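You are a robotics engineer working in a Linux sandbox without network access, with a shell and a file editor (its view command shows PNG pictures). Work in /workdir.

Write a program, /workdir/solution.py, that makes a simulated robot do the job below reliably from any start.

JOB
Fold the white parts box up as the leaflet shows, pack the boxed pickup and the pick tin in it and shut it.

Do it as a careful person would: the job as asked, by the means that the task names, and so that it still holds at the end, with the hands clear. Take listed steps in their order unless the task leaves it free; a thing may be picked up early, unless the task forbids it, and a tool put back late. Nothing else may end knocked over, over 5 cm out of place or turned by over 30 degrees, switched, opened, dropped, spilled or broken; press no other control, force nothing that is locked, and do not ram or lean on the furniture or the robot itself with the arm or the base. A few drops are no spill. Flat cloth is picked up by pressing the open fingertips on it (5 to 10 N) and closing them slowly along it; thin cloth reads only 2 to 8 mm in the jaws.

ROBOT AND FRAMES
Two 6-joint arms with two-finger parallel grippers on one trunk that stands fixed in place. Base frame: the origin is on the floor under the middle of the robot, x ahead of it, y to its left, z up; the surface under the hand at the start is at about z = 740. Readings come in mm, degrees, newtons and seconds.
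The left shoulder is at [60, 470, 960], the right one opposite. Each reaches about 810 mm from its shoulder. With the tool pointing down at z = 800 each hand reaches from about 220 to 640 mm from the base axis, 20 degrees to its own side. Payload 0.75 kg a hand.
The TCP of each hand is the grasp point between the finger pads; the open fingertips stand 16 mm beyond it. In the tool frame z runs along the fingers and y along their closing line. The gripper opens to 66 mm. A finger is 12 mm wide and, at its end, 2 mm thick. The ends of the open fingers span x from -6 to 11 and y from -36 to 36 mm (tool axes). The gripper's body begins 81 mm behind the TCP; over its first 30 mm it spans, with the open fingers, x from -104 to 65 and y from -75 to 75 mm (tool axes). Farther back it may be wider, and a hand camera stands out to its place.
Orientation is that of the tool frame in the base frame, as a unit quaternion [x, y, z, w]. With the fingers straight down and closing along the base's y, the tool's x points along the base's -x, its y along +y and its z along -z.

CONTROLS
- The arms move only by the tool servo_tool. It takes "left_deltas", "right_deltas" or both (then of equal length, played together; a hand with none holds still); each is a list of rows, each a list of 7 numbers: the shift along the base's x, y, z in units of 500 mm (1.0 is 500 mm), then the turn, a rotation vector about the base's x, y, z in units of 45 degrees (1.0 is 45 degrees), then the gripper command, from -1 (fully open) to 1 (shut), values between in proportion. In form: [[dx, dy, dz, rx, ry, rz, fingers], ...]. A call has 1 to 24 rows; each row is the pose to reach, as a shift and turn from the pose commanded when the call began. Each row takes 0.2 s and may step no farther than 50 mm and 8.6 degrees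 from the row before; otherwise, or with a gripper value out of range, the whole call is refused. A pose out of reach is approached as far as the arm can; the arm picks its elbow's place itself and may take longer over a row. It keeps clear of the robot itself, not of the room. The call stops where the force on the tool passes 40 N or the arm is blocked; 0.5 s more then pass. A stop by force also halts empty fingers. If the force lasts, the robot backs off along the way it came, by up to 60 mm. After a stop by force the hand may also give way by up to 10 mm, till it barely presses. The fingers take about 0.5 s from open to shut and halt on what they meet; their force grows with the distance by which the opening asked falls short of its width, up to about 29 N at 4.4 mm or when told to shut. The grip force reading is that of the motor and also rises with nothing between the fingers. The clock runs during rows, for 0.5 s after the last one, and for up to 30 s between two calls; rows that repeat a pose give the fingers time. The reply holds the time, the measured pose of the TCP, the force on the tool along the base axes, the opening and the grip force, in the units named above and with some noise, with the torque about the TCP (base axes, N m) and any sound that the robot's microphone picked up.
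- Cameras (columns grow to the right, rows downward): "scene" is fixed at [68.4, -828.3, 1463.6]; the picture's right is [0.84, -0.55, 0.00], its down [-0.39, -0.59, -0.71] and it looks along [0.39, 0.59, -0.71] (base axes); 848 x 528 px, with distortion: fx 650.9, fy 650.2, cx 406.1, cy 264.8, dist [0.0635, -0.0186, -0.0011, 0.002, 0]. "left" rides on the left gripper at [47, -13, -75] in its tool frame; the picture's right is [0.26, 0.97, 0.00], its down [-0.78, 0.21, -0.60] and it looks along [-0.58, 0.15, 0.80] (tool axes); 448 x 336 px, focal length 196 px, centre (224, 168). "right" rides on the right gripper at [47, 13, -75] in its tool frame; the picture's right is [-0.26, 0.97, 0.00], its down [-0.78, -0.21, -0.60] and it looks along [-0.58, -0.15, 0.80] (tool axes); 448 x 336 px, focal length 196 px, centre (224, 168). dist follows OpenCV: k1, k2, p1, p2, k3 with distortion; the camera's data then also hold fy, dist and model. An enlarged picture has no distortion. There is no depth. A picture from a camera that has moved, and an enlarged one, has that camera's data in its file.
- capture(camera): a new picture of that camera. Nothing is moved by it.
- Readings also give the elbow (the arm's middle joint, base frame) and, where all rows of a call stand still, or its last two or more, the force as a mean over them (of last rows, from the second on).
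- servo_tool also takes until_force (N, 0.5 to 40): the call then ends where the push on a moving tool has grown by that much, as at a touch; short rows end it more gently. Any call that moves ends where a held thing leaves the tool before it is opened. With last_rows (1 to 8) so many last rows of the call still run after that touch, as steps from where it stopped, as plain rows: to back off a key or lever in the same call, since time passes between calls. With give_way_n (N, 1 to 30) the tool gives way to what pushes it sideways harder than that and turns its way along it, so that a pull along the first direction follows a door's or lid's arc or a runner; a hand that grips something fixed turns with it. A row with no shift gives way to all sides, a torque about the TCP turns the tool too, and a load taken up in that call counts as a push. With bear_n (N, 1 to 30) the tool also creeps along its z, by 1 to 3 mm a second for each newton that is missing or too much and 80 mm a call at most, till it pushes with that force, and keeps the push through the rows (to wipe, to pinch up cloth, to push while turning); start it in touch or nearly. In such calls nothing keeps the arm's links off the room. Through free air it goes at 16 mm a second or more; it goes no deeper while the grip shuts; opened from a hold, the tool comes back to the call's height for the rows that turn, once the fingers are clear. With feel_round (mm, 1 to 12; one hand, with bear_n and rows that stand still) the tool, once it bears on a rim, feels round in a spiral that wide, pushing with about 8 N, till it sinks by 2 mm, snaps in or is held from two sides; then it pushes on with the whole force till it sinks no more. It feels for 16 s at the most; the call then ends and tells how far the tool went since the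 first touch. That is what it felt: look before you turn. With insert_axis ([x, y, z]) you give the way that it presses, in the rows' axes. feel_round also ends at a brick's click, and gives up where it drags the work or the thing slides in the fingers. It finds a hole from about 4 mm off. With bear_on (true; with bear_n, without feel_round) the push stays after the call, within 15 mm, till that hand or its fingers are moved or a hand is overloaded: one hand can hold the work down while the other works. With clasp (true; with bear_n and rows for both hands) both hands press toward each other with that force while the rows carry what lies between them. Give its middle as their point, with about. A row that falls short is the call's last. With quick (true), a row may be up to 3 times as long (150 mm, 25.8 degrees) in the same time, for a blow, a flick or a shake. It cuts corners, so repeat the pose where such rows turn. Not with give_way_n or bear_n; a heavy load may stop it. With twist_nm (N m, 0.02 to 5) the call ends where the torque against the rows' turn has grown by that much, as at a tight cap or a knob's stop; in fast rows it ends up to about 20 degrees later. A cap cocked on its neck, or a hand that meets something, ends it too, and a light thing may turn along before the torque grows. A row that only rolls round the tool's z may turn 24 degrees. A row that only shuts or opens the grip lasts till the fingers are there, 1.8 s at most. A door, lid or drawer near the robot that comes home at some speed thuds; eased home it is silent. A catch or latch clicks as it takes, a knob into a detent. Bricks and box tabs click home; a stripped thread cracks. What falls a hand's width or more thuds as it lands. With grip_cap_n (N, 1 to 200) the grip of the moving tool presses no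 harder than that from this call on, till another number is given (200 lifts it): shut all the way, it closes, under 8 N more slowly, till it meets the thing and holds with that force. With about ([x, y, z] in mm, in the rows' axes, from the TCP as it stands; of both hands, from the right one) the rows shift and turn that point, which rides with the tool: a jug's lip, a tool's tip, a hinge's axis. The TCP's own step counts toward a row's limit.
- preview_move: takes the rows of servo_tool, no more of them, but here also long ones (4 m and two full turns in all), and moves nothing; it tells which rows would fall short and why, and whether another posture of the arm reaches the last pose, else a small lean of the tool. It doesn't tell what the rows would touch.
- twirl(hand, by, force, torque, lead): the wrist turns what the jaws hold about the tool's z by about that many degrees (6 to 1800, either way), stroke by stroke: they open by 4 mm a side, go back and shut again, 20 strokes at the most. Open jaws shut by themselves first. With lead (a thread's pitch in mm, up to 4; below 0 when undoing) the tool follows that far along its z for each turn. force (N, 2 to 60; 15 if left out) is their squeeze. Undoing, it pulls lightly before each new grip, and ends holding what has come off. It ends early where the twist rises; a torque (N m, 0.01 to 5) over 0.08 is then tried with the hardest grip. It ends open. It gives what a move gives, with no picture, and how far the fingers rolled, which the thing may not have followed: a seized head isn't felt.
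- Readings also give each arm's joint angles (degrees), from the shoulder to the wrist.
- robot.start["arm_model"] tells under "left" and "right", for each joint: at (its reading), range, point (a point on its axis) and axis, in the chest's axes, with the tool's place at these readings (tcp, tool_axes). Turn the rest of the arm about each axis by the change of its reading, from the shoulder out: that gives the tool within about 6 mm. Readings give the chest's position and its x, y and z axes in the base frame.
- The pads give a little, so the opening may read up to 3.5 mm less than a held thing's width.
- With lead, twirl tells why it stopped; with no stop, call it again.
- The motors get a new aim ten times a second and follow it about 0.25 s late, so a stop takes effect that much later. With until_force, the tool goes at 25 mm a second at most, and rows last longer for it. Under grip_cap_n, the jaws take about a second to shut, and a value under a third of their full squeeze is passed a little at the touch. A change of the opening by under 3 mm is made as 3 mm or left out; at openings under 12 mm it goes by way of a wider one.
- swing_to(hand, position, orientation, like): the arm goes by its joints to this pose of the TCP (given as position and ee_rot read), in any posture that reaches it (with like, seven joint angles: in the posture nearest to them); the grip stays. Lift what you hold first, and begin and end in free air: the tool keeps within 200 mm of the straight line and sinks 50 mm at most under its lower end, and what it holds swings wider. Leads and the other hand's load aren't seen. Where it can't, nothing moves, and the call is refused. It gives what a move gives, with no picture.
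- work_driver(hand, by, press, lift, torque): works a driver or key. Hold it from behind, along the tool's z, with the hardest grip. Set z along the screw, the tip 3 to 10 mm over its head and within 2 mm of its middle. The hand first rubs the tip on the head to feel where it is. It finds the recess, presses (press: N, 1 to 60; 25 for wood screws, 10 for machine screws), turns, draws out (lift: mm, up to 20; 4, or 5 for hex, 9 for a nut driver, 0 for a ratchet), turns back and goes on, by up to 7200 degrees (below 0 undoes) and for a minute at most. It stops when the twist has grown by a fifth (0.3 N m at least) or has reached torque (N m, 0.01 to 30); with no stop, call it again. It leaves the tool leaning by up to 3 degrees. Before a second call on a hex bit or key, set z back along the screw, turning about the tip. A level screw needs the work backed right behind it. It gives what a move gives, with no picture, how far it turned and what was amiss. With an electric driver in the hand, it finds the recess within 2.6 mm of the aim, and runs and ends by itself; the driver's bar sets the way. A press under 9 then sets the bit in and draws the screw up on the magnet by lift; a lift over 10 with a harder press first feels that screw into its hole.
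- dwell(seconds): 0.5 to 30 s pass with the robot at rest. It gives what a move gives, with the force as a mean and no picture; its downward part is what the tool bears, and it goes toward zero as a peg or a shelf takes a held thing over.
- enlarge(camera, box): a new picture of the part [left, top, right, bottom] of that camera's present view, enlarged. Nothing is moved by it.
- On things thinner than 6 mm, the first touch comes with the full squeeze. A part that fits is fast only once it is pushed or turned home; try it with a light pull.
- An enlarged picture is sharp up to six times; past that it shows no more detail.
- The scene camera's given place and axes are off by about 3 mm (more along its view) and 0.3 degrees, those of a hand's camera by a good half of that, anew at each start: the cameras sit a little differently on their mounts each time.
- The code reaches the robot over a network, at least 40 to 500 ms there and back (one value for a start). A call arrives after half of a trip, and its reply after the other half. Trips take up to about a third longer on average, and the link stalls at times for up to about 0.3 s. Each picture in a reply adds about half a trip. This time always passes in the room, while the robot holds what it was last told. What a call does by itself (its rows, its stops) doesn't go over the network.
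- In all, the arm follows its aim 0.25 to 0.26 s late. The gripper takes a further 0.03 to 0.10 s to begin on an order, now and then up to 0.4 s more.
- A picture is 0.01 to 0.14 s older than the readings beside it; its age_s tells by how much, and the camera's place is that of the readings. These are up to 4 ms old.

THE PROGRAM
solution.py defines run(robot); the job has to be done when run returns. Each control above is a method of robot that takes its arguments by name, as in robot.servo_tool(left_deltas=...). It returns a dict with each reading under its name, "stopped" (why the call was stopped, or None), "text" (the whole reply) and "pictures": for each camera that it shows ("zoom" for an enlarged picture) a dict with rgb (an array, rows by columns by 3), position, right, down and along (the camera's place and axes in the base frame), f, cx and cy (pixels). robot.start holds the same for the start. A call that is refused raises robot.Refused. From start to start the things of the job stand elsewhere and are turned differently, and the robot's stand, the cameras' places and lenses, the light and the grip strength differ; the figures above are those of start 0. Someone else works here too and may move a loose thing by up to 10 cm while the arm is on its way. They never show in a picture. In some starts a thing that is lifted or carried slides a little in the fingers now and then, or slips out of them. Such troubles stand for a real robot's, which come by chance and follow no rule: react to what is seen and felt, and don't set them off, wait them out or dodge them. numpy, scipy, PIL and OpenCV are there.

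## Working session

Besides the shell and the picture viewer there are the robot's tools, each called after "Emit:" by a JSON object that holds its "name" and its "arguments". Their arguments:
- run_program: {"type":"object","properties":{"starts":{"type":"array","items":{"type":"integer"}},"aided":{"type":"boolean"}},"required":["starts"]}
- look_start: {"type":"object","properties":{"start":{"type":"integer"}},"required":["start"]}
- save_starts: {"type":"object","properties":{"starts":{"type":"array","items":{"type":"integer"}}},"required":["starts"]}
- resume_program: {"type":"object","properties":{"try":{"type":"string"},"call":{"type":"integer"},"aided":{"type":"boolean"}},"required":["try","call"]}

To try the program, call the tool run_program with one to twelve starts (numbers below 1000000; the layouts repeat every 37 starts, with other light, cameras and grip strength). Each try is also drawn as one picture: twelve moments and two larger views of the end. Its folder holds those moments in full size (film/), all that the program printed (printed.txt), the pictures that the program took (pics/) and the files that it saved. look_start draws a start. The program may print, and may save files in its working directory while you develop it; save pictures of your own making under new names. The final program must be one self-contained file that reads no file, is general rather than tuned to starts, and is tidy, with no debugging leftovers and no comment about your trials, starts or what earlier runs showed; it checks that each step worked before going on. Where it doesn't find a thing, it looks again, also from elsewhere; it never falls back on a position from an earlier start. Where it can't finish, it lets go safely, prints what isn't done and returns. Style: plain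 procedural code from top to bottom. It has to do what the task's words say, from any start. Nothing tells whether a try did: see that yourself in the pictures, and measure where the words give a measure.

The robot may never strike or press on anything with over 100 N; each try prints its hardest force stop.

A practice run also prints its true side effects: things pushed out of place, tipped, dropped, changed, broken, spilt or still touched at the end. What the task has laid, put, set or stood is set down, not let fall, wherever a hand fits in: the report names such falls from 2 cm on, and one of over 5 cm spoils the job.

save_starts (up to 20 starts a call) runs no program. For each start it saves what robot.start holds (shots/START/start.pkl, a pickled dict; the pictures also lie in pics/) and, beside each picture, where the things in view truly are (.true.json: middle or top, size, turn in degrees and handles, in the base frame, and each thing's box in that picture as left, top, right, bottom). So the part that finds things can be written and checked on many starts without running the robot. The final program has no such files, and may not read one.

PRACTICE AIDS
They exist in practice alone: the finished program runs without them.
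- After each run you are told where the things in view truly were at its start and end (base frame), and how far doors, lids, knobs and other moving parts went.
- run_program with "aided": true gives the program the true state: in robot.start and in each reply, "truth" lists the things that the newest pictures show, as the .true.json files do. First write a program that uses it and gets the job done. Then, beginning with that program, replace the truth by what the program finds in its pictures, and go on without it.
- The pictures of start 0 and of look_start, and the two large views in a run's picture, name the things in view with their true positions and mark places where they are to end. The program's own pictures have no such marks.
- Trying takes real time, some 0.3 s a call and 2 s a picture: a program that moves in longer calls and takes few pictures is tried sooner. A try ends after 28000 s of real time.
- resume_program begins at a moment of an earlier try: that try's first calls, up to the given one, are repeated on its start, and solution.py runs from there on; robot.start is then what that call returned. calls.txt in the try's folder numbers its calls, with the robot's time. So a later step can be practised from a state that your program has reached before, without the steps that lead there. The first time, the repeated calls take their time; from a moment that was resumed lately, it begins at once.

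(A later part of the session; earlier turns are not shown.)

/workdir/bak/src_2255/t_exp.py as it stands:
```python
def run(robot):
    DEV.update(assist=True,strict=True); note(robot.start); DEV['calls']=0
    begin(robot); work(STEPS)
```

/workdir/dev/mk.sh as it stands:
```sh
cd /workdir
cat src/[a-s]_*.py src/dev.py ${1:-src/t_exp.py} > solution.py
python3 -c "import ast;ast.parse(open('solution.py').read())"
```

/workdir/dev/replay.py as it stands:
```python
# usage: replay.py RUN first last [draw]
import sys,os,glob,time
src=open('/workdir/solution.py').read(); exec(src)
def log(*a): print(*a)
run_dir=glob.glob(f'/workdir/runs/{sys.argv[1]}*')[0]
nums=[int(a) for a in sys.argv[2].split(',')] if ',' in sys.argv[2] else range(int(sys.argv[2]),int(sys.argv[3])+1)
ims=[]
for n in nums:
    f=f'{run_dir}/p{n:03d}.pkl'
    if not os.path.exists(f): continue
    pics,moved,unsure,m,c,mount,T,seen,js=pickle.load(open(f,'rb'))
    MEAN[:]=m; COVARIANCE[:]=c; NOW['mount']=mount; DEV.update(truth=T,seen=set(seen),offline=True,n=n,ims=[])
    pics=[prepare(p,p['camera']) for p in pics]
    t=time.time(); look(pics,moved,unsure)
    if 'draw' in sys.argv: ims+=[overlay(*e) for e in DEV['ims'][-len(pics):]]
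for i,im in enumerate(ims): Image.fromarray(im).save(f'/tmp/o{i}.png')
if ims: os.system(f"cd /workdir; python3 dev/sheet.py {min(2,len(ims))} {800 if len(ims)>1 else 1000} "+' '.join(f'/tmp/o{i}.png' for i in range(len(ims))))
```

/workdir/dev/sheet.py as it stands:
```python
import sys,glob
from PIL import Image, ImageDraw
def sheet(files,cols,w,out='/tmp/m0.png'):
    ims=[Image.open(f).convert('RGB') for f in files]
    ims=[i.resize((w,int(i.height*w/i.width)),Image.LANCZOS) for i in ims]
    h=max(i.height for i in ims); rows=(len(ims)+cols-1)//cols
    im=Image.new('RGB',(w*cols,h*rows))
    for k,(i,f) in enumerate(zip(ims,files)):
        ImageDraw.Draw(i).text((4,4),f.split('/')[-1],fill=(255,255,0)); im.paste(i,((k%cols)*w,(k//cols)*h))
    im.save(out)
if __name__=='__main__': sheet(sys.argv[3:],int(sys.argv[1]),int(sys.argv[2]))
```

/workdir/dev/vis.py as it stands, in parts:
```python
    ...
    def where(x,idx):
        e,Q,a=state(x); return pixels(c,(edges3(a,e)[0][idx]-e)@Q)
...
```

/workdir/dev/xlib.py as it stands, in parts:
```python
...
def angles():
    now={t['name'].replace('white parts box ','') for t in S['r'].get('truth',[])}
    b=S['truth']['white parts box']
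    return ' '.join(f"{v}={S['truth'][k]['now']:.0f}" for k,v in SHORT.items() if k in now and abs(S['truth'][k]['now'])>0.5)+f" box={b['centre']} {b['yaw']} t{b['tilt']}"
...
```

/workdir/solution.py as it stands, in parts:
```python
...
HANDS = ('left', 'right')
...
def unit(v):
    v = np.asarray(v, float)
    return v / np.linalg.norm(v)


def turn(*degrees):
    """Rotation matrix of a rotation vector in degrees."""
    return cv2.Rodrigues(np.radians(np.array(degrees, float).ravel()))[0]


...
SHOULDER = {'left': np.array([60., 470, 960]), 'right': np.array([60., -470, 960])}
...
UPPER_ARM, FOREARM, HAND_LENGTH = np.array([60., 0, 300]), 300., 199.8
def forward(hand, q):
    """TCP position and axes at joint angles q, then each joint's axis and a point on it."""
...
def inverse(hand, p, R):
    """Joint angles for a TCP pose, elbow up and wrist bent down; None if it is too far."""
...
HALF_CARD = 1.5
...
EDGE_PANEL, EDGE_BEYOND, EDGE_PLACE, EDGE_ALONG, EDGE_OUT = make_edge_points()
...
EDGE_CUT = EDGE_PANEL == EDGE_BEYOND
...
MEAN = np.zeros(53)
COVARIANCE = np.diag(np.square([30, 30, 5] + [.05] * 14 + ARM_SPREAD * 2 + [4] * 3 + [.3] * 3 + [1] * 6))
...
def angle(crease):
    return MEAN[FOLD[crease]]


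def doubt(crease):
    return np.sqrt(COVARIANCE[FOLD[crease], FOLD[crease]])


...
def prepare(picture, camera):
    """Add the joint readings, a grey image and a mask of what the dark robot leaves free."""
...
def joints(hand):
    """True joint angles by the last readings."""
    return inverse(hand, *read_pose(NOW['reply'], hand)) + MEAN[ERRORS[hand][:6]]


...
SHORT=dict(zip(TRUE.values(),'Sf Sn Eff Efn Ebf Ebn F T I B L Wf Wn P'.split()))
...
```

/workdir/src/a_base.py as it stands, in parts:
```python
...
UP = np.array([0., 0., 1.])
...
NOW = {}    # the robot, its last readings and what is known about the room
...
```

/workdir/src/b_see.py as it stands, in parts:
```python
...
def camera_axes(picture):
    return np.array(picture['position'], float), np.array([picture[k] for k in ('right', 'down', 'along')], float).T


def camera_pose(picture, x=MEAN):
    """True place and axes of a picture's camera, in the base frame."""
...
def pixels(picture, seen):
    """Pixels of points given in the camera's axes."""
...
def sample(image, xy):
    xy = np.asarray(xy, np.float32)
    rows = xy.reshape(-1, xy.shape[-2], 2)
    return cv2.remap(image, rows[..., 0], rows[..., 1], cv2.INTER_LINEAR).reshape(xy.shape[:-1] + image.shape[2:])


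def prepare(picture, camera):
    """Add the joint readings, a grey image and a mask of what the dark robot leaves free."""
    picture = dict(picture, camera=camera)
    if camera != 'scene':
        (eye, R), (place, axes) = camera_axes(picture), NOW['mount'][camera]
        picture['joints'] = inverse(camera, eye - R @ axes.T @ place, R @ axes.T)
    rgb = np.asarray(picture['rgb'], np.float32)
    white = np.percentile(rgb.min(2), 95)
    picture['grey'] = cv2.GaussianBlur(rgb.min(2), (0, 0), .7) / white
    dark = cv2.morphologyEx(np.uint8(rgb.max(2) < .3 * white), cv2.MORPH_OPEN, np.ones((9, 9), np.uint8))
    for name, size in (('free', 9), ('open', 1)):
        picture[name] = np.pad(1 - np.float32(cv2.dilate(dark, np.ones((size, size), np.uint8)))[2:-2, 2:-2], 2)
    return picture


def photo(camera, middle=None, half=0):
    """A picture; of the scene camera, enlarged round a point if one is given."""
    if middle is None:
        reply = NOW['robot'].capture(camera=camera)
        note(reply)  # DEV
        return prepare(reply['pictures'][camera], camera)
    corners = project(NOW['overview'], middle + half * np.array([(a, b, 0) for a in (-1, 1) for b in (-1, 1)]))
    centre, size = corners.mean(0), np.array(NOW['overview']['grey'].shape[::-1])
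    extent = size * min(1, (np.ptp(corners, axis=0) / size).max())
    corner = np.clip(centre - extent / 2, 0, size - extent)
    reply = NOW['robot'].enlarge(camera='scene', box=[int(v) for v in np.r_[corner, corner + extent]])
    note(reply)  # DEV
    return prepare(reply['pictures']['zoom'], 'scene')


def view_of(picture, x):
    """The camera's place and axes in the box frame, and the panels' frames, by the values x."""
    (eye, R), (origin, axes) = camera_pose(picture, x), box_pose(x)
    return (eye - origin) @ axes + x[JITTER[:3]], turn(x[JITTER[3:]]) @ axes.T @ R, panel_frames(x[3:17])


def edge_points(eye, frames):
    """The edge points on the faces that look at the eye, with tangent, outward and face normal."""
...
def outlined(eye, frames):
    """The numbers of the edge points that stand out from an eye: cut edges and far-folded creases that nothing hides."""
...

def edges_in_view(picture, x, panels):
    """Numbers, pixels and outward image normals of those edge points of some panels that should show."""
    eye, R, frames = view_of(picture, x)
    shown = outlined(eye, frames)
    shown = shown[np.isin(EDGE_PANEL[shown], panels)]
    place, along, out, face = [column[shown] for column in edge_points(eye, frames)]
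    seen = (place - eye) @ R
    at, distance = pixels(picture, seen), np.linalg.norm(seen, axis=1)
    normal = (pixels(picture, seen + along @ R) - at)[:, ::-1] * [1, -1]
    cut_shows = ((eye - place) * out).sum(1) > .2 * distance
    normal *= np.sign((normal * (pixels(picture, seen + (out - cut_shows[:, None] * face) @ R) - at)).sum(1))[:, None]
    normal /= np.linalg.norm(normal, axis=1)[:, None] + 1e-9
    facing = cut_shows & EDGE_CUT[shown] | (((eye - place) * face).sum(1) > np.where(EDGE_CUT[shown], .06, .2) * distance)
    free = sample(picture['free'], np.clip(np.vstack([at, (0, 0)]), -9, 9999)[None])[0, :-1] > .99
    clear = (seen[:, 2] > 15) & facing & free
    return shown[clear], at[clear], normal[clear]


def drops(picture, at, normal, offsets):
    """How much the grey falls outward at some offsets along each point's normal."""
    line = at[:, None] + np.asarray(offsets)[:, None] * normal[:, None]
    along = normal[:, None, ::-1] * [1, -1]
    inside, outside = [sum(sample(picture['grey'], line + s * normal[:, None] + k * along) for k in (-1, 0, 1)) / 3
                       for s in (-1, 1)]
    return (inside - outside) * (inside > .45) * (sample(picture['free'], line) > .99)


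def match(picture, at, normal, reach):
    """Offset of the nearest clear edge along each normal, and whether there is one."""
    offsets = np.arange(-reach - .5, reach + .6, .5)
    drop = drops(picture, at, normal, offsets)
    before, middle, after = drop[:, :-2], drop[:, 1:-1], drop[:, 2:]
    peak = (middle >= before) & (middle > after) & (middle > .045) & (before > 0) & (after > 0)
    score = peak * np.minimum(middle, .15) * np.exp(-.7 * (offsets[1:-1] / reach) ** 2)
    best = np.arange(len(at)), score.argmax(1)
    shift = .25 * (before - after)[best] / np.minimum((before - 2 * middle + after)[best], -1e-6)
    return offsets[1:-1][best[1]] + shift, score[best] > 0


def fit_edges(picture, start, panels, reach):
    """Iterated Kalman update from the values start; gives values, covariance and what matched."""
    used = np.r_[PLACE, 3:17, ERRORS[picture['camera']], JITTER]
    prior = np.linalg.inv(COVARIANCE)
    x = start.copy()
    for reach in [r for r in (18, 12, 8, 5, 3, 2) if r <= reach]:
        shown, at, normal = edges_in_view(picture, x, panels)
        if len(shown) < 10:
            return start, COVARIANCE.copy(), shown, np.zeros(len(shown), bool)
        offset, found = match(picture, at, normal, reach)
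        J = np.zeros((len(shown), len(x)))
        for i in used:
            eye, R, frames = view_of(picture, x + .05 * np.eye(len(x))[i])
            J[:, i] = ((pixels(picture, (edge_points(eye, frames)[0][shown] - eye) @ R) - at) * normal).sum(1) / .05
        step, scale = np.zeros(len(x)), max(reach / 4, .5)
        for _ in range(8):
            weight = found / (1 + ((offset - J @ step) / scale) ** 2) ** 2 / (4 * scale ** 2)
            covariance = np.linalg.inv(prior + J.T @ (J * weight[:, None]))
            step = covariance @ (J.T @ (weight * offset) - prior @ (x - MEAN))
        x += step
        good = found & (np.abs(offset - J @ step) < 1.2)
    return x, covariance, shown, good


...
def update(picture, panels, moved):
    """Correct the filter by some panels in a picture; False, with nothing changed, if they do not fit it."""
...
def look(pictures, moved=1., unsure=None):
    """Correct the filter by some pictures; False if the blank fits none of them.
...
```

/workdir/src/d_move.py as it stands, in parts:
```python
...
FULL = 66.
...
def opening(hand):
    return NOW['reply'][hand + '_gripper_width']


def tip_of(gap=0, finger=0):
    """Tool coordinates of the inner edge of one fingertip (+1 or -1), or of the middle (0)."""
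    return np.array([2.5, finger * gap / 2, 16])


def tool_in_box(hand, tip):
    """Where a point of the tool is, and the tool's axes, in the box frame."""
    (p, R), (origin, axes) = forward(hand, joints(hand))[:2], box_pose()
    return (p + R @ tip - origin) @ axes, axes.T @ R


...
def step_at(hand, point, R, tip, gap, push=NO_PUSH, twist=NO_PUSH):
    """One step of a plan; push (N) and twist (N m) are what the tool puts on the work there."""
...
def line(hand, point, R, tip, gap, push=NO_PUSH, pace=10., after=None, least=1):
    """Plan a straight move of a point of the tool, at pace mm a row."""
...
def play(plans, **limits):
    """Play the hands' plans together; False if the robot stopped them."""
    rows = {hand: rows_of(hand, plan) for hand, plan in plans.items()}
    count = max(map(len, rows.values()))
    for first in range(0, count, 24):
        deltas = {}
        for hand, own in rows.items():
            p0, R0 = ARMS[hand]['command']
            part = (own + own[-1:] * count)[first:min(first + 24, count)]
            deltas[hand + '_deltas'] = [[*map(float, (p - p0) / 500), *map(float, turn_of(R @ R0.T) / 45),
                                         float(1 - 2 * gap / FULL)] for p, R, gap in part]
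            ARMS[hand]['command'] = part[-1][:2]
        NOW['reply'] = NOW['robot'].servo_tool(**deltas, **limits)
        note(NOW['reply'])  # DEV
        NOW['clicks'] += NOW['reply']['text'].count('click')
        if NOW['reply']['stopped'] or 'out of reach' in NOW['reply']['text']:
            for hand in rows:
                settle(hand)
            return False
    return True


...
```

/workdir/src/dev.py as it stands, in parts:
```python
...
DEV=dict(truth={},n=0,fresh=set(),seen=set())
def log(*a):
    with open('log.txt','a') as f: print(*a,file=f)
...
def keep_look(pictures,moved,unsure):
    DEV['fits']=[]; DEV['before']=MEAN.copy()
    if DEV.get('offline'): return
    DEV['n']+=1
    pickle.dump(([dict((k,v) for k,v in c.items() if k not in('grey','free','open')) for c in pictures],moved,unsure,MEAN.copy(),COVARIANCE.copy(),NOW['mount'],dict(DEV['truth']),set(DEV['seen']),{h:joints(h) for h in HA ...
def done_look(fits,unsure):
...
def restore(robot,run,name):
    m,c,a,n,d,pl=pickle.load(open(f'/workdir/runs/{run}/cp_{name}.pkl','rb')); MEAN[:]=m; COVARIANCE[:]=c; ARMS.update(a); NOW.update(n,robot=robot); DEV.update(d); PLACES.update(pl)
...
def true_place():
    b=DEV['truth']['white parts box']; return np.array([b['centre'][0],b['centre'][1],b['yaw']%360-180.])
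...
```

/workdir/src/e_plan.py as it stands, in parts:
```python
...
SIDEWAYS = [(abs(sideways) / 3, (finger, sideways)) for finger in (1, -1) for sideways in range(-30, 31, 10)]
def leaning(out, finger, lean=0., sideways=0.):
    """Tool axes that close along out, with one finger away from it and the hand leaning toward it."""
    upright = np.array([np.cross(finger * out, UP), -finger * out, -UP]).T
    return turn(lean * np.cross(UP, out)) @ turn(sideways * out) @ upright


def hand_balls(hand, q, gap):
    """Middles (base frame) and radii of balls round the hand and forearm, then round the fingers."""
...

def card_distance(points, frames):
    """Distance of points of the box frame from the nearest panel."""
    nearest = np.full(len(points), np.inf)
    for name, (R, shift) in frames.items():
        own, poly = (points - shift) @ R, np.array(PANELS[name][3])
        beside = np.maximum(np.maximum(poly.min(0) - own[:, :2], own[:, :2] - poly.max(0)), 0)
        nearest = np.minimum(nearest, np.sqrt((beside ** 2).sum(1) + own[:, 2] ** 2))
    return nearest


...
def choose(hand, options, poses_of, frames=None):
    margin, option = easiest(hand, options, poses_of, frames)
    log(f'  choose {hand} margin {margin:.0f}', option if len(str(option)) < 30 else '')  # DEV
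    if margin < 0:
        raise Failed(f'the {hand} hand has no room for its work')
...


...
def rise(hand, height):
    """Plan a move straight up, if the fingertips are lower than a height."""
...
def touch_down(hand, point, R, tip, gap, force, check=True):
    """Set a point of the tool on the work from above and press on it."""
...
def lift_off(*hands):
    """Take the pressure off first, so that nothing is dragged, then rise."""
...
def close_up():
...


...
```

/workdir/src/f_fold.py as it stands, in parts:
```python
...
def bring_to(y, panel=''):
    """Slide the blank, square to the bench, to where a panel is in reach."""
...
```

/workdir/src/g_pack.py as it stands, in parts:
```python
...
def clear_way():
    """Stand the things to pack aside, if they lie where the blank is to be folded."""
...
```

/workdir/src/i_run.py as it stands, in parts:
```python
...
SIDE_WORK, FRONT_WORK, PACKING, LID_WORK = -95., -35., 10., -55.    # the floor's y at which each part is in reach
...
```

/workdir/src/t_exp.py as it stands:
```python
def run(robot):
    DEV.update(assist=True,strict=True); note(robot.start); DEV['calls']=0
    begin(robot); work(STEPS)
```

View /tmp/m0.png

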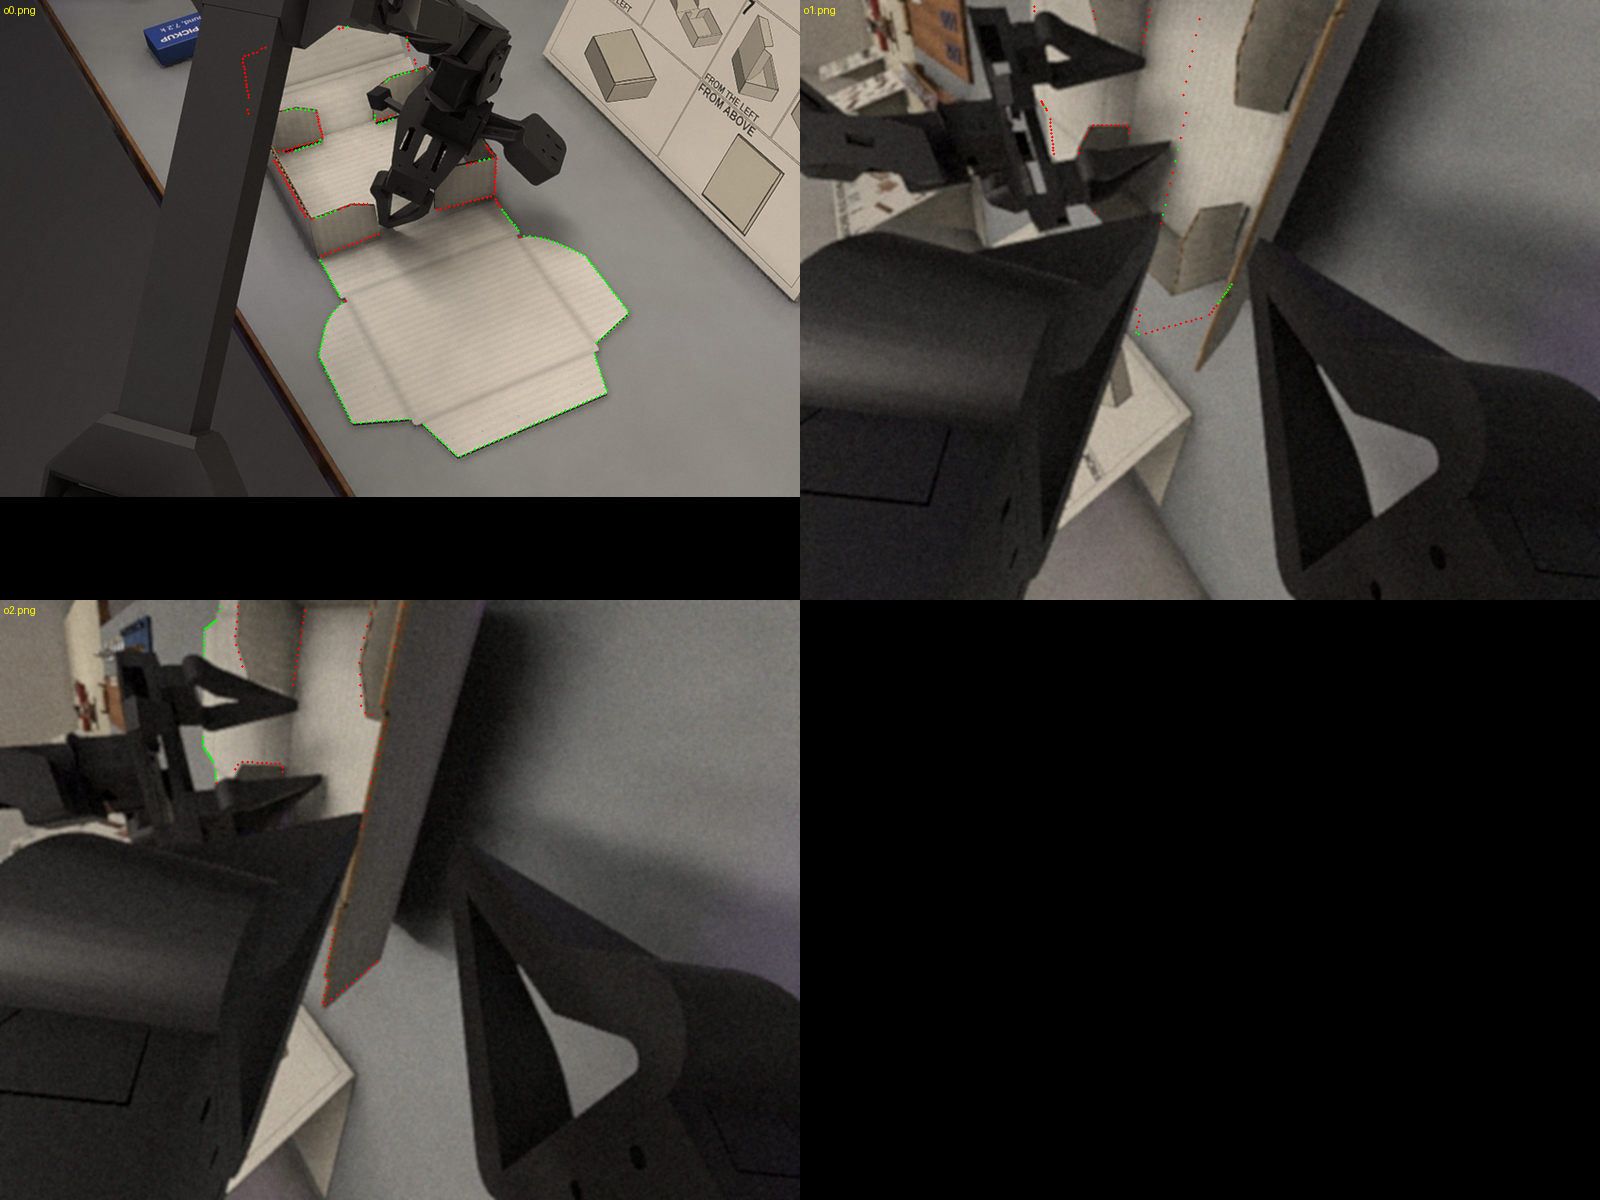

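```bash
cd /workdir; grep CHECKPOINT runs/048_start6/log.txt; grep -h -B3 -E '^bite far (side|wing) -?[0-3] ' runs/048_start*/log.txt | grep choose | sort | uniq -c
python3 - <<'E'
p='src/d_move.py'; s=open(p).read()
s=s.replace("float(1 - 2 * gap / FULL)]","float(np.clip(1 - 2 * gap / FULL, -1, 1))]")
open(p,'w').write(s)
open('src/t_exp.py','w').write('''def run(robot):
    restore(robot,'048_start6','get_ready'); DEV.update(assist=True,strict=True)
    clear_way(); hand='right'
    for cap,bias,tilt,N in ((8.5,0,-2.8,17),(8.5,4,-2.8,17),(12,0,-2.8,17),(12,4,-2.8,20),(6,4,-2.8,17),(8.5,0,-4.5,17),(16,0,-2.8,22),(8.5,7,-2.8,20),(8.5,0,-1.5,17),(8.5,-3,-2.8,17)):
        bring_to(SIDE_WORK,'far side')
        out=np.array([1.,0,0]); anchor=np.array([78.5,-15,3]); gap=64.7
        def pose(option, roll, gap):
            finger, sideways = option
            tip = tip_of(gap, finger) + [6 * finger * np.sign(sideways), 0, 0]
            return anchor, leaning(out, finger, -roll, sideways), tip, gap
        option = choose(hand, SIDEWAYS, lambda option: [pose(option, r,gap) for r in (0,42)])
        def steps(stages,b): return {hand: [step_at(hand, *pose(option, roll, g)[:3], 0, -N * UP-b*out) for roll, g in stages]}
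        touch_down(hand, *pose(option, tilt, gap), 17)
        S=lambda: f"{DEV['truth']['far side']['now']:.1f}/{opening(hand)}/{NOW['reply']['right_grip_force']}/x{true_place()[0]:.0f}/F{NOW['reply']['right_wrist_force'][0]:.0f},{NOW['reply']['right_wrist_force'][2]:.0f}"
        res=[S()]
        play(steps([(tilt,59.7)],bias),grip_cap_n=cap); res.append(S())
        play(steps([(r,59.5) for r in (3,7,11)],bias)); res.append(S())
        for _ in range(2): play(steps([(11,59.5)]*3,bias)); res.append(S())
        log('RES',cap,bias,tilt,N,option,*res)
        a,R=tool_in_box(hand,pose(option,0,59.5)[2])
        play({hand:line(hand,a,R,pose(option,0,59.5)[2],FULL,-8*UP,least=4)})
        lift_off(hand); play({hand:rise(hand,95)}); look([close_up(),photo(hand)],6)
''')
E
sh dev/mk.sh
```

```text
CHECKPOINT get_ready call 40
      1   choose right margin 12 (1, 0)
      1   choose right margin 13 (1, 0)
      2   choose right margin 15 (1, 0)
      1   choose right margin 16 (1, 0)
      1   choose right margin 17 (1, 0)
      3   choose right margin 23 (1, -10)
      1   choose right margin 23 (1, 0)
```

Emit:
{"name": "resume_program", "arguments": {"try": "runs/048_start6", "call": 40, "aided": true}}

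```text
start 6: the program ran to its end; ended at 561 s after 227 calls; force stops 0; side effects: none; picture: runs/049_start6/film.png
truly, at the start (base frame, mm): white parts box middle [381.0, -161.0, 741.0], turned -148.0 degrees; boxed pickup middle [424.0, 248.0, 750.0], turned -179.0 degrees; white parts box inside top [382.0, -162.0, 743.0], turned -148.0 degrees; pick tin middle [406.0, 114.0, 749.0], turned 8.0 degrees; white parts box front wall middle [324.0, -70.0, 741.0], turned to -0.0 degrees (shut 90.0, open 0.0); white parts box right side middle [286.0, -221.0, 741.0], turned to -0.0 degrees (shut 90.0, open 0.0); white parts box wall top middle [308.0, -46.0, 741.0], turned to -0.0 degrees (shut 90.0, open 0.0); white parts box right front ear middle [229.0, -130.0, 741.0], turned to -0.0 degrees (shut 90.0, open 0.0); white parts box inner wall middle [293.0, -22.0, 741.0], turned to -0.0 degrees (shut 90.0, open 0.0); white parts box left side middle [476.0, -100.0, 741.0], turned to 0.0 degrees (shut 90.0, open 0.0); white parts box left front ear middle [418.0, -10.0, 741.0], turned to -0.0 degrees (shut 90.0, open 0.0); white parts box back wall middle [439.0, -251.0, 741.0], turned to -0.0 degrees (shut 90.0, open 0.0); white parts box right back ear middle [344.0, -311.0, 741.0], turned to 0.0 degrees (shut 90.0, open 0.0); white parts box left back ear middle [533.0, -191.0, 741.0], turned to 0.0 degrees (shut 90.0, open 0.0); green power plug middle [433.0, 338.0, 745.0], turned -90.0 degrees; green power lead middle [340.0, 371.0, 743.0]
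truly, at the end (base frame, mm): white parts box middle [399.0, -90.0, 741.0], turned 179.0 degrees; boxed pickup middle [424.0, 248.0, 750.0], turned -179.0 degrees; white parts box inside top [399.0, -92.0, 743.0], turned 179.0 degrees; pick tin middle [523.0, 242.0, 749.0], turned 68.0 degrees; white parts box left side middle [511.0, -92.0, 745.0], turned to 7.3 degrees (shut 90.0, open 0.0); white parts box left back ear middle [509.0, -199.0, 745.0], turned to 0.1 degrees (shut 90.0, open 0.0); white parts box left front ear middle [514.0, 15.0, 745.0], turned to 0.0 degrees (shut 90.0, open 0.0); white parts box back wall middle [397.0, -197.0, 742.0], turned to 0.0 degrees (shut 90.0, open 0.0); white parts box front wall middle [402.0, 17.0, 742.0], turned to 0.0 degrees (shut 90.0, open 0.0); white parts box wall top middle [403.0, 46.0, 742.0], turned to 0.5 degrees (shut 90.0, open 0.0); leaflet middle [726.0, -162.0, 873.0], turned -86.0 degrees; white parts box left lid wing middle [496.0, -305.0, 742.0], turned to 0.4 degrees (shut 90.0, open 0.0); white parts box inner wall middle [403.0, 75.0, 742.0], turned to 0.1 degrees (shut 90.0, open 0.0); green power lead middle [340.0, 371.0, 743.0]; red jack plug middle [423.0, 477.0, 747.0], turned -90.0 degrees; white parts box right side middle [287.0, -87.0, 742.0], turned to 0.3 degrees (shut 90.0, open 0.0)
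truly, parts that move: white parts box front wall turns from 90 (shut) to 0 (open) degrees: -0 at the start, -0 to 0.1 on the way, 0 at the end; white parts box right side turns from 90 (shut) to 0 (open) degrees: -0 at the start, -0 to 0.3 on the way, 0.3 at the end; white parts box wall top turns from 90 (shut) to 0 (open) degrees: -0 at the start, -0 to 1.1 on the way, 0.5 at the end; white parts box right front ear turns from 90 (shut) to 0 (open) degrees: -0 at the start, -0 to 0.2 on the way, 0.2 at the end; white parts box inner wall turns from 90 (shut) to 0 (open) degrees: -0 at the start, -0 to 0.1 on the way, 0.1 at the end; white parts box left side turns from 90 (shut) to 0 (open) degrees: 0 at the start, 0 to 21.7 on the way, 7.3 at the end; white parts box left front ear turns from 90 (shut) to 0 (open) degrees: -0 at the start, -0 to 0.1 on the way, 0 at the end; white parts box back wall turns from 90 (shut) to 0 (open) degrees: -0 at the start, -0.1 to 0.2 on the way, 0 at the end
```

```bash
cd /workdir; grep RES runs/049_start6/log.txt
```

```text
RES 8.5 0 -2.8 17 (1, 0) 0.0/66.0/0.7/x392/F-8,20 0.2/58.8/7.9/x393/F-1,18 14.7/58.0/5.4/x393/F6,15 14.7/58.0/5.3/x392/F5,15 14.7/58.0/5.2/x392/F5,15
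RES 8.5 4 -2.8 17 (1, 0) 0.1/66.0/0.1/x390/F2,19 0.1/55.8/7.2/x389/F9,16 14.0/55.0/9.6/x387/F8,17 14.0/55.0/9.4/x387/F8,17 14.0/55.0/9.3/x386/F7,17
RES 12 0 -2.8 17 (1, 0) 0.1/66.0/0.1/x381/F-1,22 0.0/59.2/9.8/x382/F-4,16 15.6/58.5/9.9/x382/F4,17 15.6/58.5/9.4/x382/F5,16 15.6/58.5/10.0/x382/F3,16
RES 12 4 -2.8 20 (1, 0) 1.8/66.0/0.1/x394/F-3,19 1.8/58.2/10.0/x392/F2,18 16.1/57.5/10.1/x390/F10,18 16.1/57.5/10.1/x390/F8,18 16.1/57.5/9.6/x389/F9,18
RES 6 4 -2.8 17 (1, 0) 2.8/66.0/1.6/x387/F-6,20 2.9/59.8/3.8/x386/F5,13 17.1/57.5/6.9/x383/F8,18 17.1/57.5/6.6/x383/F8,17 17.1/57.5/6.1/x383/F8,17
RES 8.5 0 -4.5 17 (1, 0) 3.8/64.2/0.2/x389/F-4,22 3.8/53.5/8.7/x392/F0,18 18.9/52.8/6.7/x391/F8,14 18.9/52.8/6.6/x391/F9,15 18.9/52.8/6.8/x390/F6,15
RES 16 0 -2.8 22 (1, 0) 5.3/66.0/1.0/x387/F-7,21 5.6/57.5/15.9/x387/F-0,29 20.7/56.8/13.0/x387/F5,20 18.2/48.2/14.1/x384/F4,16 18.1/48.2/14.0/x384/F4,19
RES 8.5 7 -2.8 20 (1, 0) 6.1/66.0/0.4/x393/F1,21 6.1/63.0/6.2/x393/F12,20 15.2/58.5/9.6/x386/F11,21 15.2/58.5/10.0/x385/F11,20 15.4/58.5/9.6/x385/F11,22
RES 8.5 0 -1.5 17 (1, 0) 6.8/66.0/0.1/x382/F-3,19 7.0/58.2/8.8/x383/F1,19 20.5/57.5/6.5/x383/F6,16 20.6/57.5/6.4/x383/F5,17 20.6/57.5/5.5/x383/F6,16
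RES 8.5 -3 -2.8 17 (1, 0) 6.5/66.0/0.5/x396/F-4,22 6.5/59.5/5.7/x401/F-9,18 21.4/58.5/7.5/x401/F3,16 21.7/58.5/7.2/x401/F3,14 21.7/58.2/7.3/x401/F3,15
```

```bash
cd /workdir; python3 - <<'E'
import pickle,cv2,numpy as np
from PIL import Image
def get(run,n,i): return pickle.load(open(f'runs/{run}/p{n:03d}.pkl','rb'))[0][i]['rgb']
ims=[get('048_start0',134,0),get('048_start0',135,0),get('048_start1',97,0),get('048_start1',97,1)]
ims=[cv2.resize(np.ascontiguousarray(i),(800,int(800*i.shape[0]/i.shape[1])),interpolation=cv2.INTER_CUBIC) for i in ims]
for k,i in enumerate(ims): Image.fromarray(i).save(f'/tmp/o{k}.png')
E
python3 dev/sheet.py 2 800 /tmp/o0.png /tmp/o2.png /tmp/o1.png /tmp/o3.png
```

```text
(no output)
```

View /tmp/m0.png

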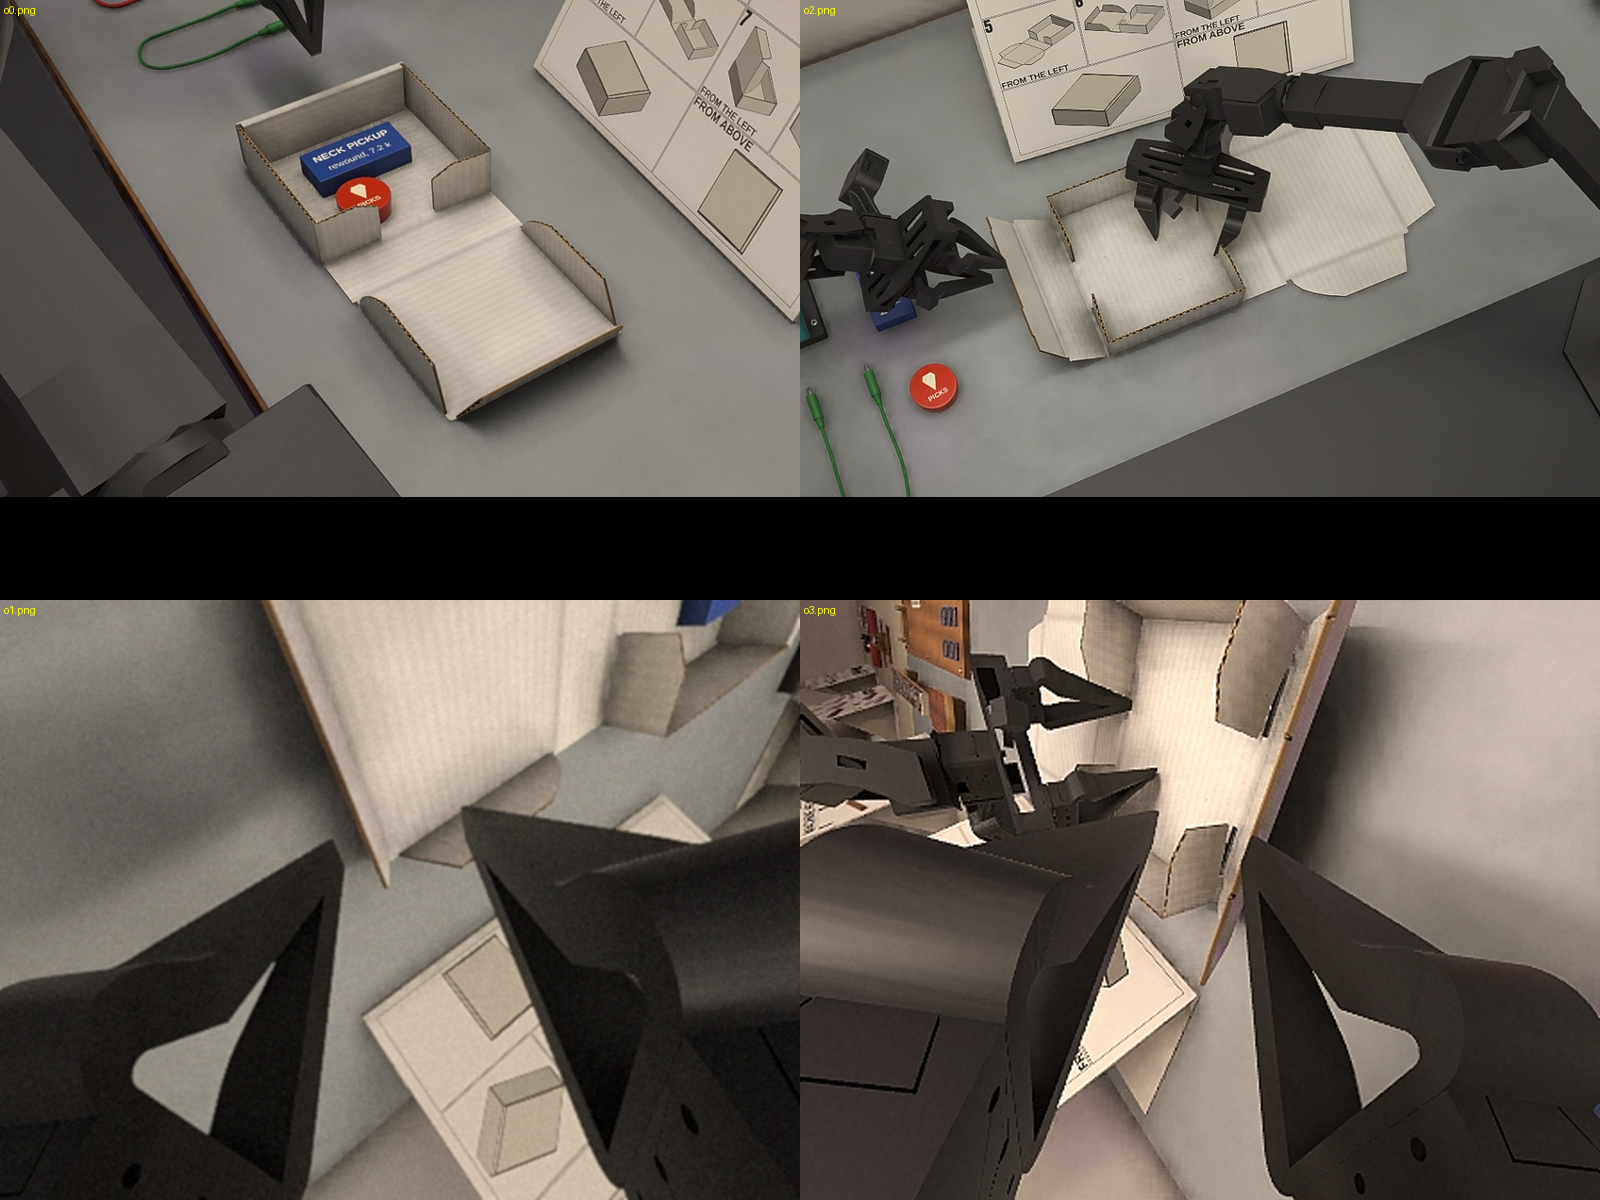

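```bash
cd /workdir; cat > dev/evalv.py <<'E'
# usage: evalv.py solution_file step runs...   -> summary of saved looks replayed offline
import sys,os,glob,time
from multiprocessing import Pool
exec(open(sys.argv[1]).read())
cv2.setNumThreads(1)
def log(*a): pass
def load(f):
    pics,moved,unsure,m,c,mount,T,seen,js=pickle.load(open(f,'rb'))[:9]
    MEAN[:]=m; COVARIANCE[:]=c; NOW['mount']=mount; DEV.update(truth=T,seen=set(seen),offline=True,n=0,ims=[])
    g=globals(); g['joints']=lambda h: js[h][:6]; g['opening']=lambda h: js[h][6] if len(js[h])>6 else 66.
    return [prepare(p,p['camera']) for p in pics],moved,unsure,T,seen
def one(f):
    pics,moved,unsure,T,seen=load(f); before=MEAN.copy(); t=time.time()
    ok=look(pics,moved,unsure)
    errs={k:angle(k)-T[k]['now'] for k in unsure if k in seen}
    fr=[(s[0],)+tuple(map(int,s[1:].split('/'))) for s in DEV['fits']]
    return f.split('/')[-2][:3]+f.split('/')[-2][9:].rjust(3,'_')+f[-8:-4],ok,errs,fr,(MEAN[:3]-true_place()) if 'white parts box' in seen else None,time.time()-t,{k:doubt(k) for k in unsure}
if __name__=='__main__':
    files=[f for r in sys.argv[3:] for d in sorted(glob.glob(f'/workdir/runs/{r}*')) for f in sorted(glob.glob(d+'/p*.pkl'))]
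    step=int(sys.argv[2]); files=[f for i,f in enumerate(files) if pickle.load(open(f,'rb'))[2] or (step and i%step==0)]
    with Pool(2) as P: res=P.map(one,files,4)
    print(len(res),'looks; NOFIT:',' '.join(n+':'+','.join(f'{c}{a}/{b}' for c,a,b in fr) for n,ok,_,fr,*_ in res if not ok))
    for cam in 'slr':
        v=np.array([a/max(b,1) for *_,fr,_,_,_ in res for c,a,b in fr if c==cam and b>20]); print(cam,len(v),'frac pct 5/25/50',np.round(100*np.percentile(v,[5,25,50])))
    E={}
    for n,ok,errs,*_ in res:
        for k,e in errs.items(): E.setdefault(SHORT[k][0],[]).append(e)
    print(' '.join(f'{k}:n{len(v)} med{np.median(v):.1f} mad{np.median(np.abs(v)):.1f} >3:{(np.abs(v)>3).sum()}' for k,v in E.items()))
    print('BAD',' '.join(f'{n}:{SHORT[k]}{e:+.0f}~{d[k]:.0f}' for n,ok,errs,_,_,_,d in res for k,e in errs.items() if abs(e)>4))
    print('time',np.mean([r[5] for r in res]))
E
cp solution.py /tmp/old.py; time python3 dev/evalv.py /tmp/old.py 4 037 046 048
```

```text
169 looks; NOFIT: 037__4p053:r21/22 048__0p054:r27/32 048__0p082:l62/151 048__0p090:l63/163 048__0p136:s127/299 048__1p098:l55/173 048__1p102:l44/111
s 209 frac pct 5/25/50 [60. 73. 82.]
l 57 frac pct 5/25/50 [17. 50. 67.]
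r 185 frac pct 5/25/50 [47. 65. 86.]
S:n64 med-0.7 mad0.7 >3:0 E:n54 med0.1 mad0.4 >3:7 I:n8 med-2.2 mad3.2 >3:4 W:n18 med0.1 mad0.5 >3:0 P:n7 med-0.2 mad0.7 >3:2 B:n1 med2.5 mad2.5 >3:0 L:n2 med-1.6 mad1.7 >3:1 F:n3 med-0.2 mad1.2 >3:1
BAD 037__4p055:Efn+19~2 037__4p079:I-6~1 046__4p130:P+5~3 048__0p053:Eff-6~1 048__0p056:Efn+22~5 048__0p080:I-6~2 048__0p084:F+22~3 048__1p104:I+43~4
time 0.7627417251203187
real	1m11.534s
user	2m19.167s
sys	0m0.518s
```

```bash
cd /workdir; python3 - <<'E'
p='src/b_see.py'; s=open(p).read()
a=s.index('def prepare(picture, camera):'); b=s.index('def photo(')
s=s[:a]+'''def behind_robot(picture):
    """Mask of the pixels that the arms cover, by their joint angles."""
    mask, (eye, R) = np.zeros(picture['grey'].shape, np.uint8), camera_pose(picture)
    ball = np.array([unit(way) for way in itertools.product((-1, 0, 1), repeat=3) if any(way)])
    for hand in HANDS:
        middles, radii = arm_balls(hand, picture['camera'] == hand)
        for seen in (middles[:, None] + radii[:, None, None] * ball - eye) @ R:
            if (seen[:, 2] > .2 * np.linalg.norm(seen, axis=1)).all():
                cv2.fillConvexPoly(mask, cv2.convexHull(np.int32(pixels(picture, seen))), 1)
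    return mask


def prepare(picture, camera):
    """Add the joint readings, a grey image and masks of what the dark robot leaves free."""
    picture = dict(picture, camera=camera)
    if camera != 'scene':
        (eye, R), (place, axes) = camera_axes(picture), NOW['mount'][camera]
        picture['joints'] = inverse(camera, eye - R @ axes.T @ place, R @ axes.T)
    rgb = np.asarray(picture['rgb'], np.float32)
    white = np.percentile(rgb.min(2), 95)
    picture['grey'] = cv2.GaussianBlur(rgb.min(2), (0, 0), .7) / white
    dark = cv2.morphologyEx(np.uint8(rgb.max(2) < .3 * white), cv2.MORPH_OPEN, np.ones((9, 9), np.uint8))
    dark |= behind_robot(picture) & (cv2.blur(rgb.max(2), (5, 5)) < .5 * white)
    for name, size in (('free', 9), ('open', 1)):
        picture[name] = np.pad(1 - np.float32(cv2.dilate(dark, np.ones((size, size), np.uint8)))[2:-2, 2:-2], 2)
    return picture


'''+s[b:]
a=s.index('def edges_in_view('); b=s.index('def fit_edges(')
s=s[:a]+'''def edges_in_view(picture, x, panels):
    """Of some panels' edge points that should show: the numbers, pixels and outward image normals,
    how wide the cut looks beside each, and whether its face looks up into the light."""
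    eye, R, frames = view_of(picture, x)
    shown = outlined(eye, frames)
    shown = shown[np.isin(EDGE_PANEL[shown], panels)]
    place, along, out, face = [column[shown] for column in edge_points(eye, frames)]
    seen = (place - eye) @ R
    at, distance = pixels(picture, seen), np.linalg.norm(seen, axis=1)
    normal = (pixels(picture, seen + along @ R) - at)[:, ::-1] * [1, -1]
    cut_shows = ((eye - place) * out).sum(1) > .2 * distance
    normal *= np.sign((normal * (pixels(picture, seen + (out - cut_shows[:, None] * face) @ R) - at)).sum(1))[:, None]
    normal /= np.linalg.norm(normal, axis=1)[:, None] + 1e-9
    width = ((pixels(picture, seen - 2 * HALF_CARD * face @ R) - at) * normal).sum(1).clip(0, 12) * EDGE_CUT[shown]
    facing = cut_shows & EDGE_CUT[shown] | (((eye - place) * face).sum(1) > np.where(EDGE_CUT[shown], .06, .2) * distance)
    free = sample(picture['free'], np.clip(np.vstack([at, (0, 0)]), -9, 9999)[None])[0, :-1] > .99
    return [column[(seen[:, 2] > 15) & facing & free] for column in (shown, at, normal, width, face[:, 2] > .8)]


def contrast(picture, edges, offsets):
    """How much an edge shows at some offsets along each point's normal. The grey falls from a face
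    to its cut; beyond the cut of a shaded face it may rise again."""
    _, at, normal, width, lit = edges
    along = normal[:, None, ::-1] * [1, -1]

    def fall(line):
        inside, outside = [sum(sample(picture['grey'], line + s * normal[:, None] + k * along) for k in (-1, 0, 1)) / 3
                           for s in (-1, 1)]
        return (inside - outside) * (sample(picture['free'], line) > .99), inside

    line = at[:, None] + np.asarray(offsets)[:, None] * normal[:, None]
    (drop, inside), (beyond, _) = fall(line), fall(line + width[:, None, None] * normal[:, None])
    return np.where(lit[:, None], drop * (inside > .45), drop.clip(0) - beyond.clip(None, 0))


def match(picture, edges, reach):
    """Offset of the nearest clear edge along each normal, and whether there is one."""
    offsets = np.arange(-reach - .5, reach + .6, .5)
    shows = contrast(picture, edges, offsets)
    before, middle, after = shows[:, :-2], shows[:, 1:-1], shows[:, 2:]
    peak = (middle >= before) & (middle > after) & (middle > .045) & (before > 0) & (after > 0)
    score = peak * np.minimum(middle, .15) * np.exp(-.7 * (offsets[1:-1] / reach) ** 2)
    best = np.arange(len(shows)), score.argmax(1)
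    shift = .25 * (before - after)[best] / np.minimum((before - 2 * middle + after)[best], -1e-6)
    return offsets[1:-1][best[1]] + shift, score[best] > 0


'''+s[b:]
s=s.replace('''        shown, at, normal = edges_in_view(picture, x, panels)
        if len(shown) < 10:''','''        edges = edges_in_view(picture, x, panels)
        shown, at, normal = edges[:3]
        if len(shown) < 10:''').replace("match(picture, at, normal, reach)\n        J","match(picture, edges, reach)\n        J")
s=s.replace('''    shown, at, normal = edges_in_view(picture, x, panels)
    offsets = np.arange(-width, width + 1.)
    near = (drops(picture, at, normal, offsets) if len(shown) else np.zeros((0, len(offsets)))).clip(0, .15)
''','''    edges, offsets = edges_in_view(picture, x, panels), np.arange(-width, width + 1.)
    near = (contrast(picture, edges, offsets) if len(edges[0]) else np.zeros((0, len(offsets)))).clip(0, .15)
''')
open(p,'w').write(s)
p='src/e_plan.py'; s=open(p).read()
s=s.replace('''def card_distance(''','''def arm_balls(hand, fingers_only):
    """Middles and radii of balls that fill a whole arm as it stands, or its fingers."""
    q = joints(hand)
    p, R, _, points = forward(hand, q)
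    fingers = np.array([(0, side * (opening(hand) / 2 + .2 * back), 16 - back, 4 + .3 * back)
                        for side in (1, -1) for back in range(5, 65, 7)])
    balls = [(p + fingers[:, :3] @ R.T, fingers[:, 3])]
    if not fingers_only:
        bend = SHOULDER[hand] + turn(0, 0, q[0]) @ turn(0, q[1], 0) @ (UPPER_ARM * UP)
        balls += [hand_balls(hand, q, opening(hand)), (np.linspace(points[2], points[3], 13), np.full(13, 40)),
                  (np.linspace(SHOULDER[hand], bend, 13), np.full(13, 45)), (SHOULDER[hand] - [0 * UP, 90 * UP], [85, 95])]
    return [np.concatenate(column) for column in zip(*balls)]


def card_distance(''')
open(p,'w').write(s)
p='src/dev.py'; s=open(p).read()
s=s.replace("{h:joints(h) for h in HANDS}","{h:np.r_[joints(h),opening(h)] for h in HANDS}")
open(p,'w').write(s)
p='dev/replay.py'; s=open(p).read()
s=s.replace("    pics=[prepare","    joints=lambda h: js[h][:6]; opening=lambda h: js[h][6] if len(js[h])>6 else 66.\n    pics=[prepare")
open(p,'w').write(s)
E
sh dev/mk.sh;  python3 dev/evalv.py solution.py 4 037 046 048
```

```text
169 looks; NOFIT: 037__4p053:r21/22 048__0p054:r22/23 048__1p102:l43/111
s 209 frac pct 5/25/50 [81. 91. 95.]
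l 57 frac pct 5/25/50 [50. 75. 88.]
r 181 frac pct 5/25/50 [82. 91. 97.]
S:n64 med-0.8 mad0.8 >3:0 E:n54 med0.0 mad0.5 >3:4 I:n8 med-3.2 mad3.4 >3:6 W:n18 med0.0 mad0.3 >3:0 P:n7 med0.2 mad1.3 >3:1 B:n1 med1.7 mad1.7 >3:0 L:n2 med-2.1 mad2.1 >3:0 F:n3 med-0.9 mad1.8 >3:1
BAD 037__4p079:I-5~1 048__0p080:I-6~2 048__0p119:P+8~1 048__1p054:Ebf+11~1 048__1p063:Ebf+12~1 048__1p104:I+45~4
time 0.7380336628863092
```

```bash
cd /workdir; python3 dev/replay.py 048_start1 54,54 x draw | head -1; cp /tmp/o0.png /tmp/a0.png; cp /tmp/o1.png /tmp/a1.png;  python3 dev/replay.py 048_start0 119,80 x draw; python3 dev/sheet.py 3 660 /tmp/a0.png /tmp/o0.png /tmp/o2.png /tmp/a1.png /tmp/o1.png /tmp/o3.png
```

```text
  look54 s206/215 r12/13 s245/263 r31/32 Sf=84~0(85) Eff=-12~1(-11) Ebf=-0~1(-12) box=[402.  -90.5  -1.3] off=[-9.  -2.5 -0.3] BAD
  look119 s248/315 r17/20 s279/355 r52/63 P=55~1(48) box=[397.5 -30.2   0. ] off=[-2.5 -1.2  0. ] BAD
  look80 s369/437 l9/22 s411/481 l43/56 I=8~2(13) box=[383.7 -53.   -5.1] off=[-2.3 -0.  -0.1] BAD
```

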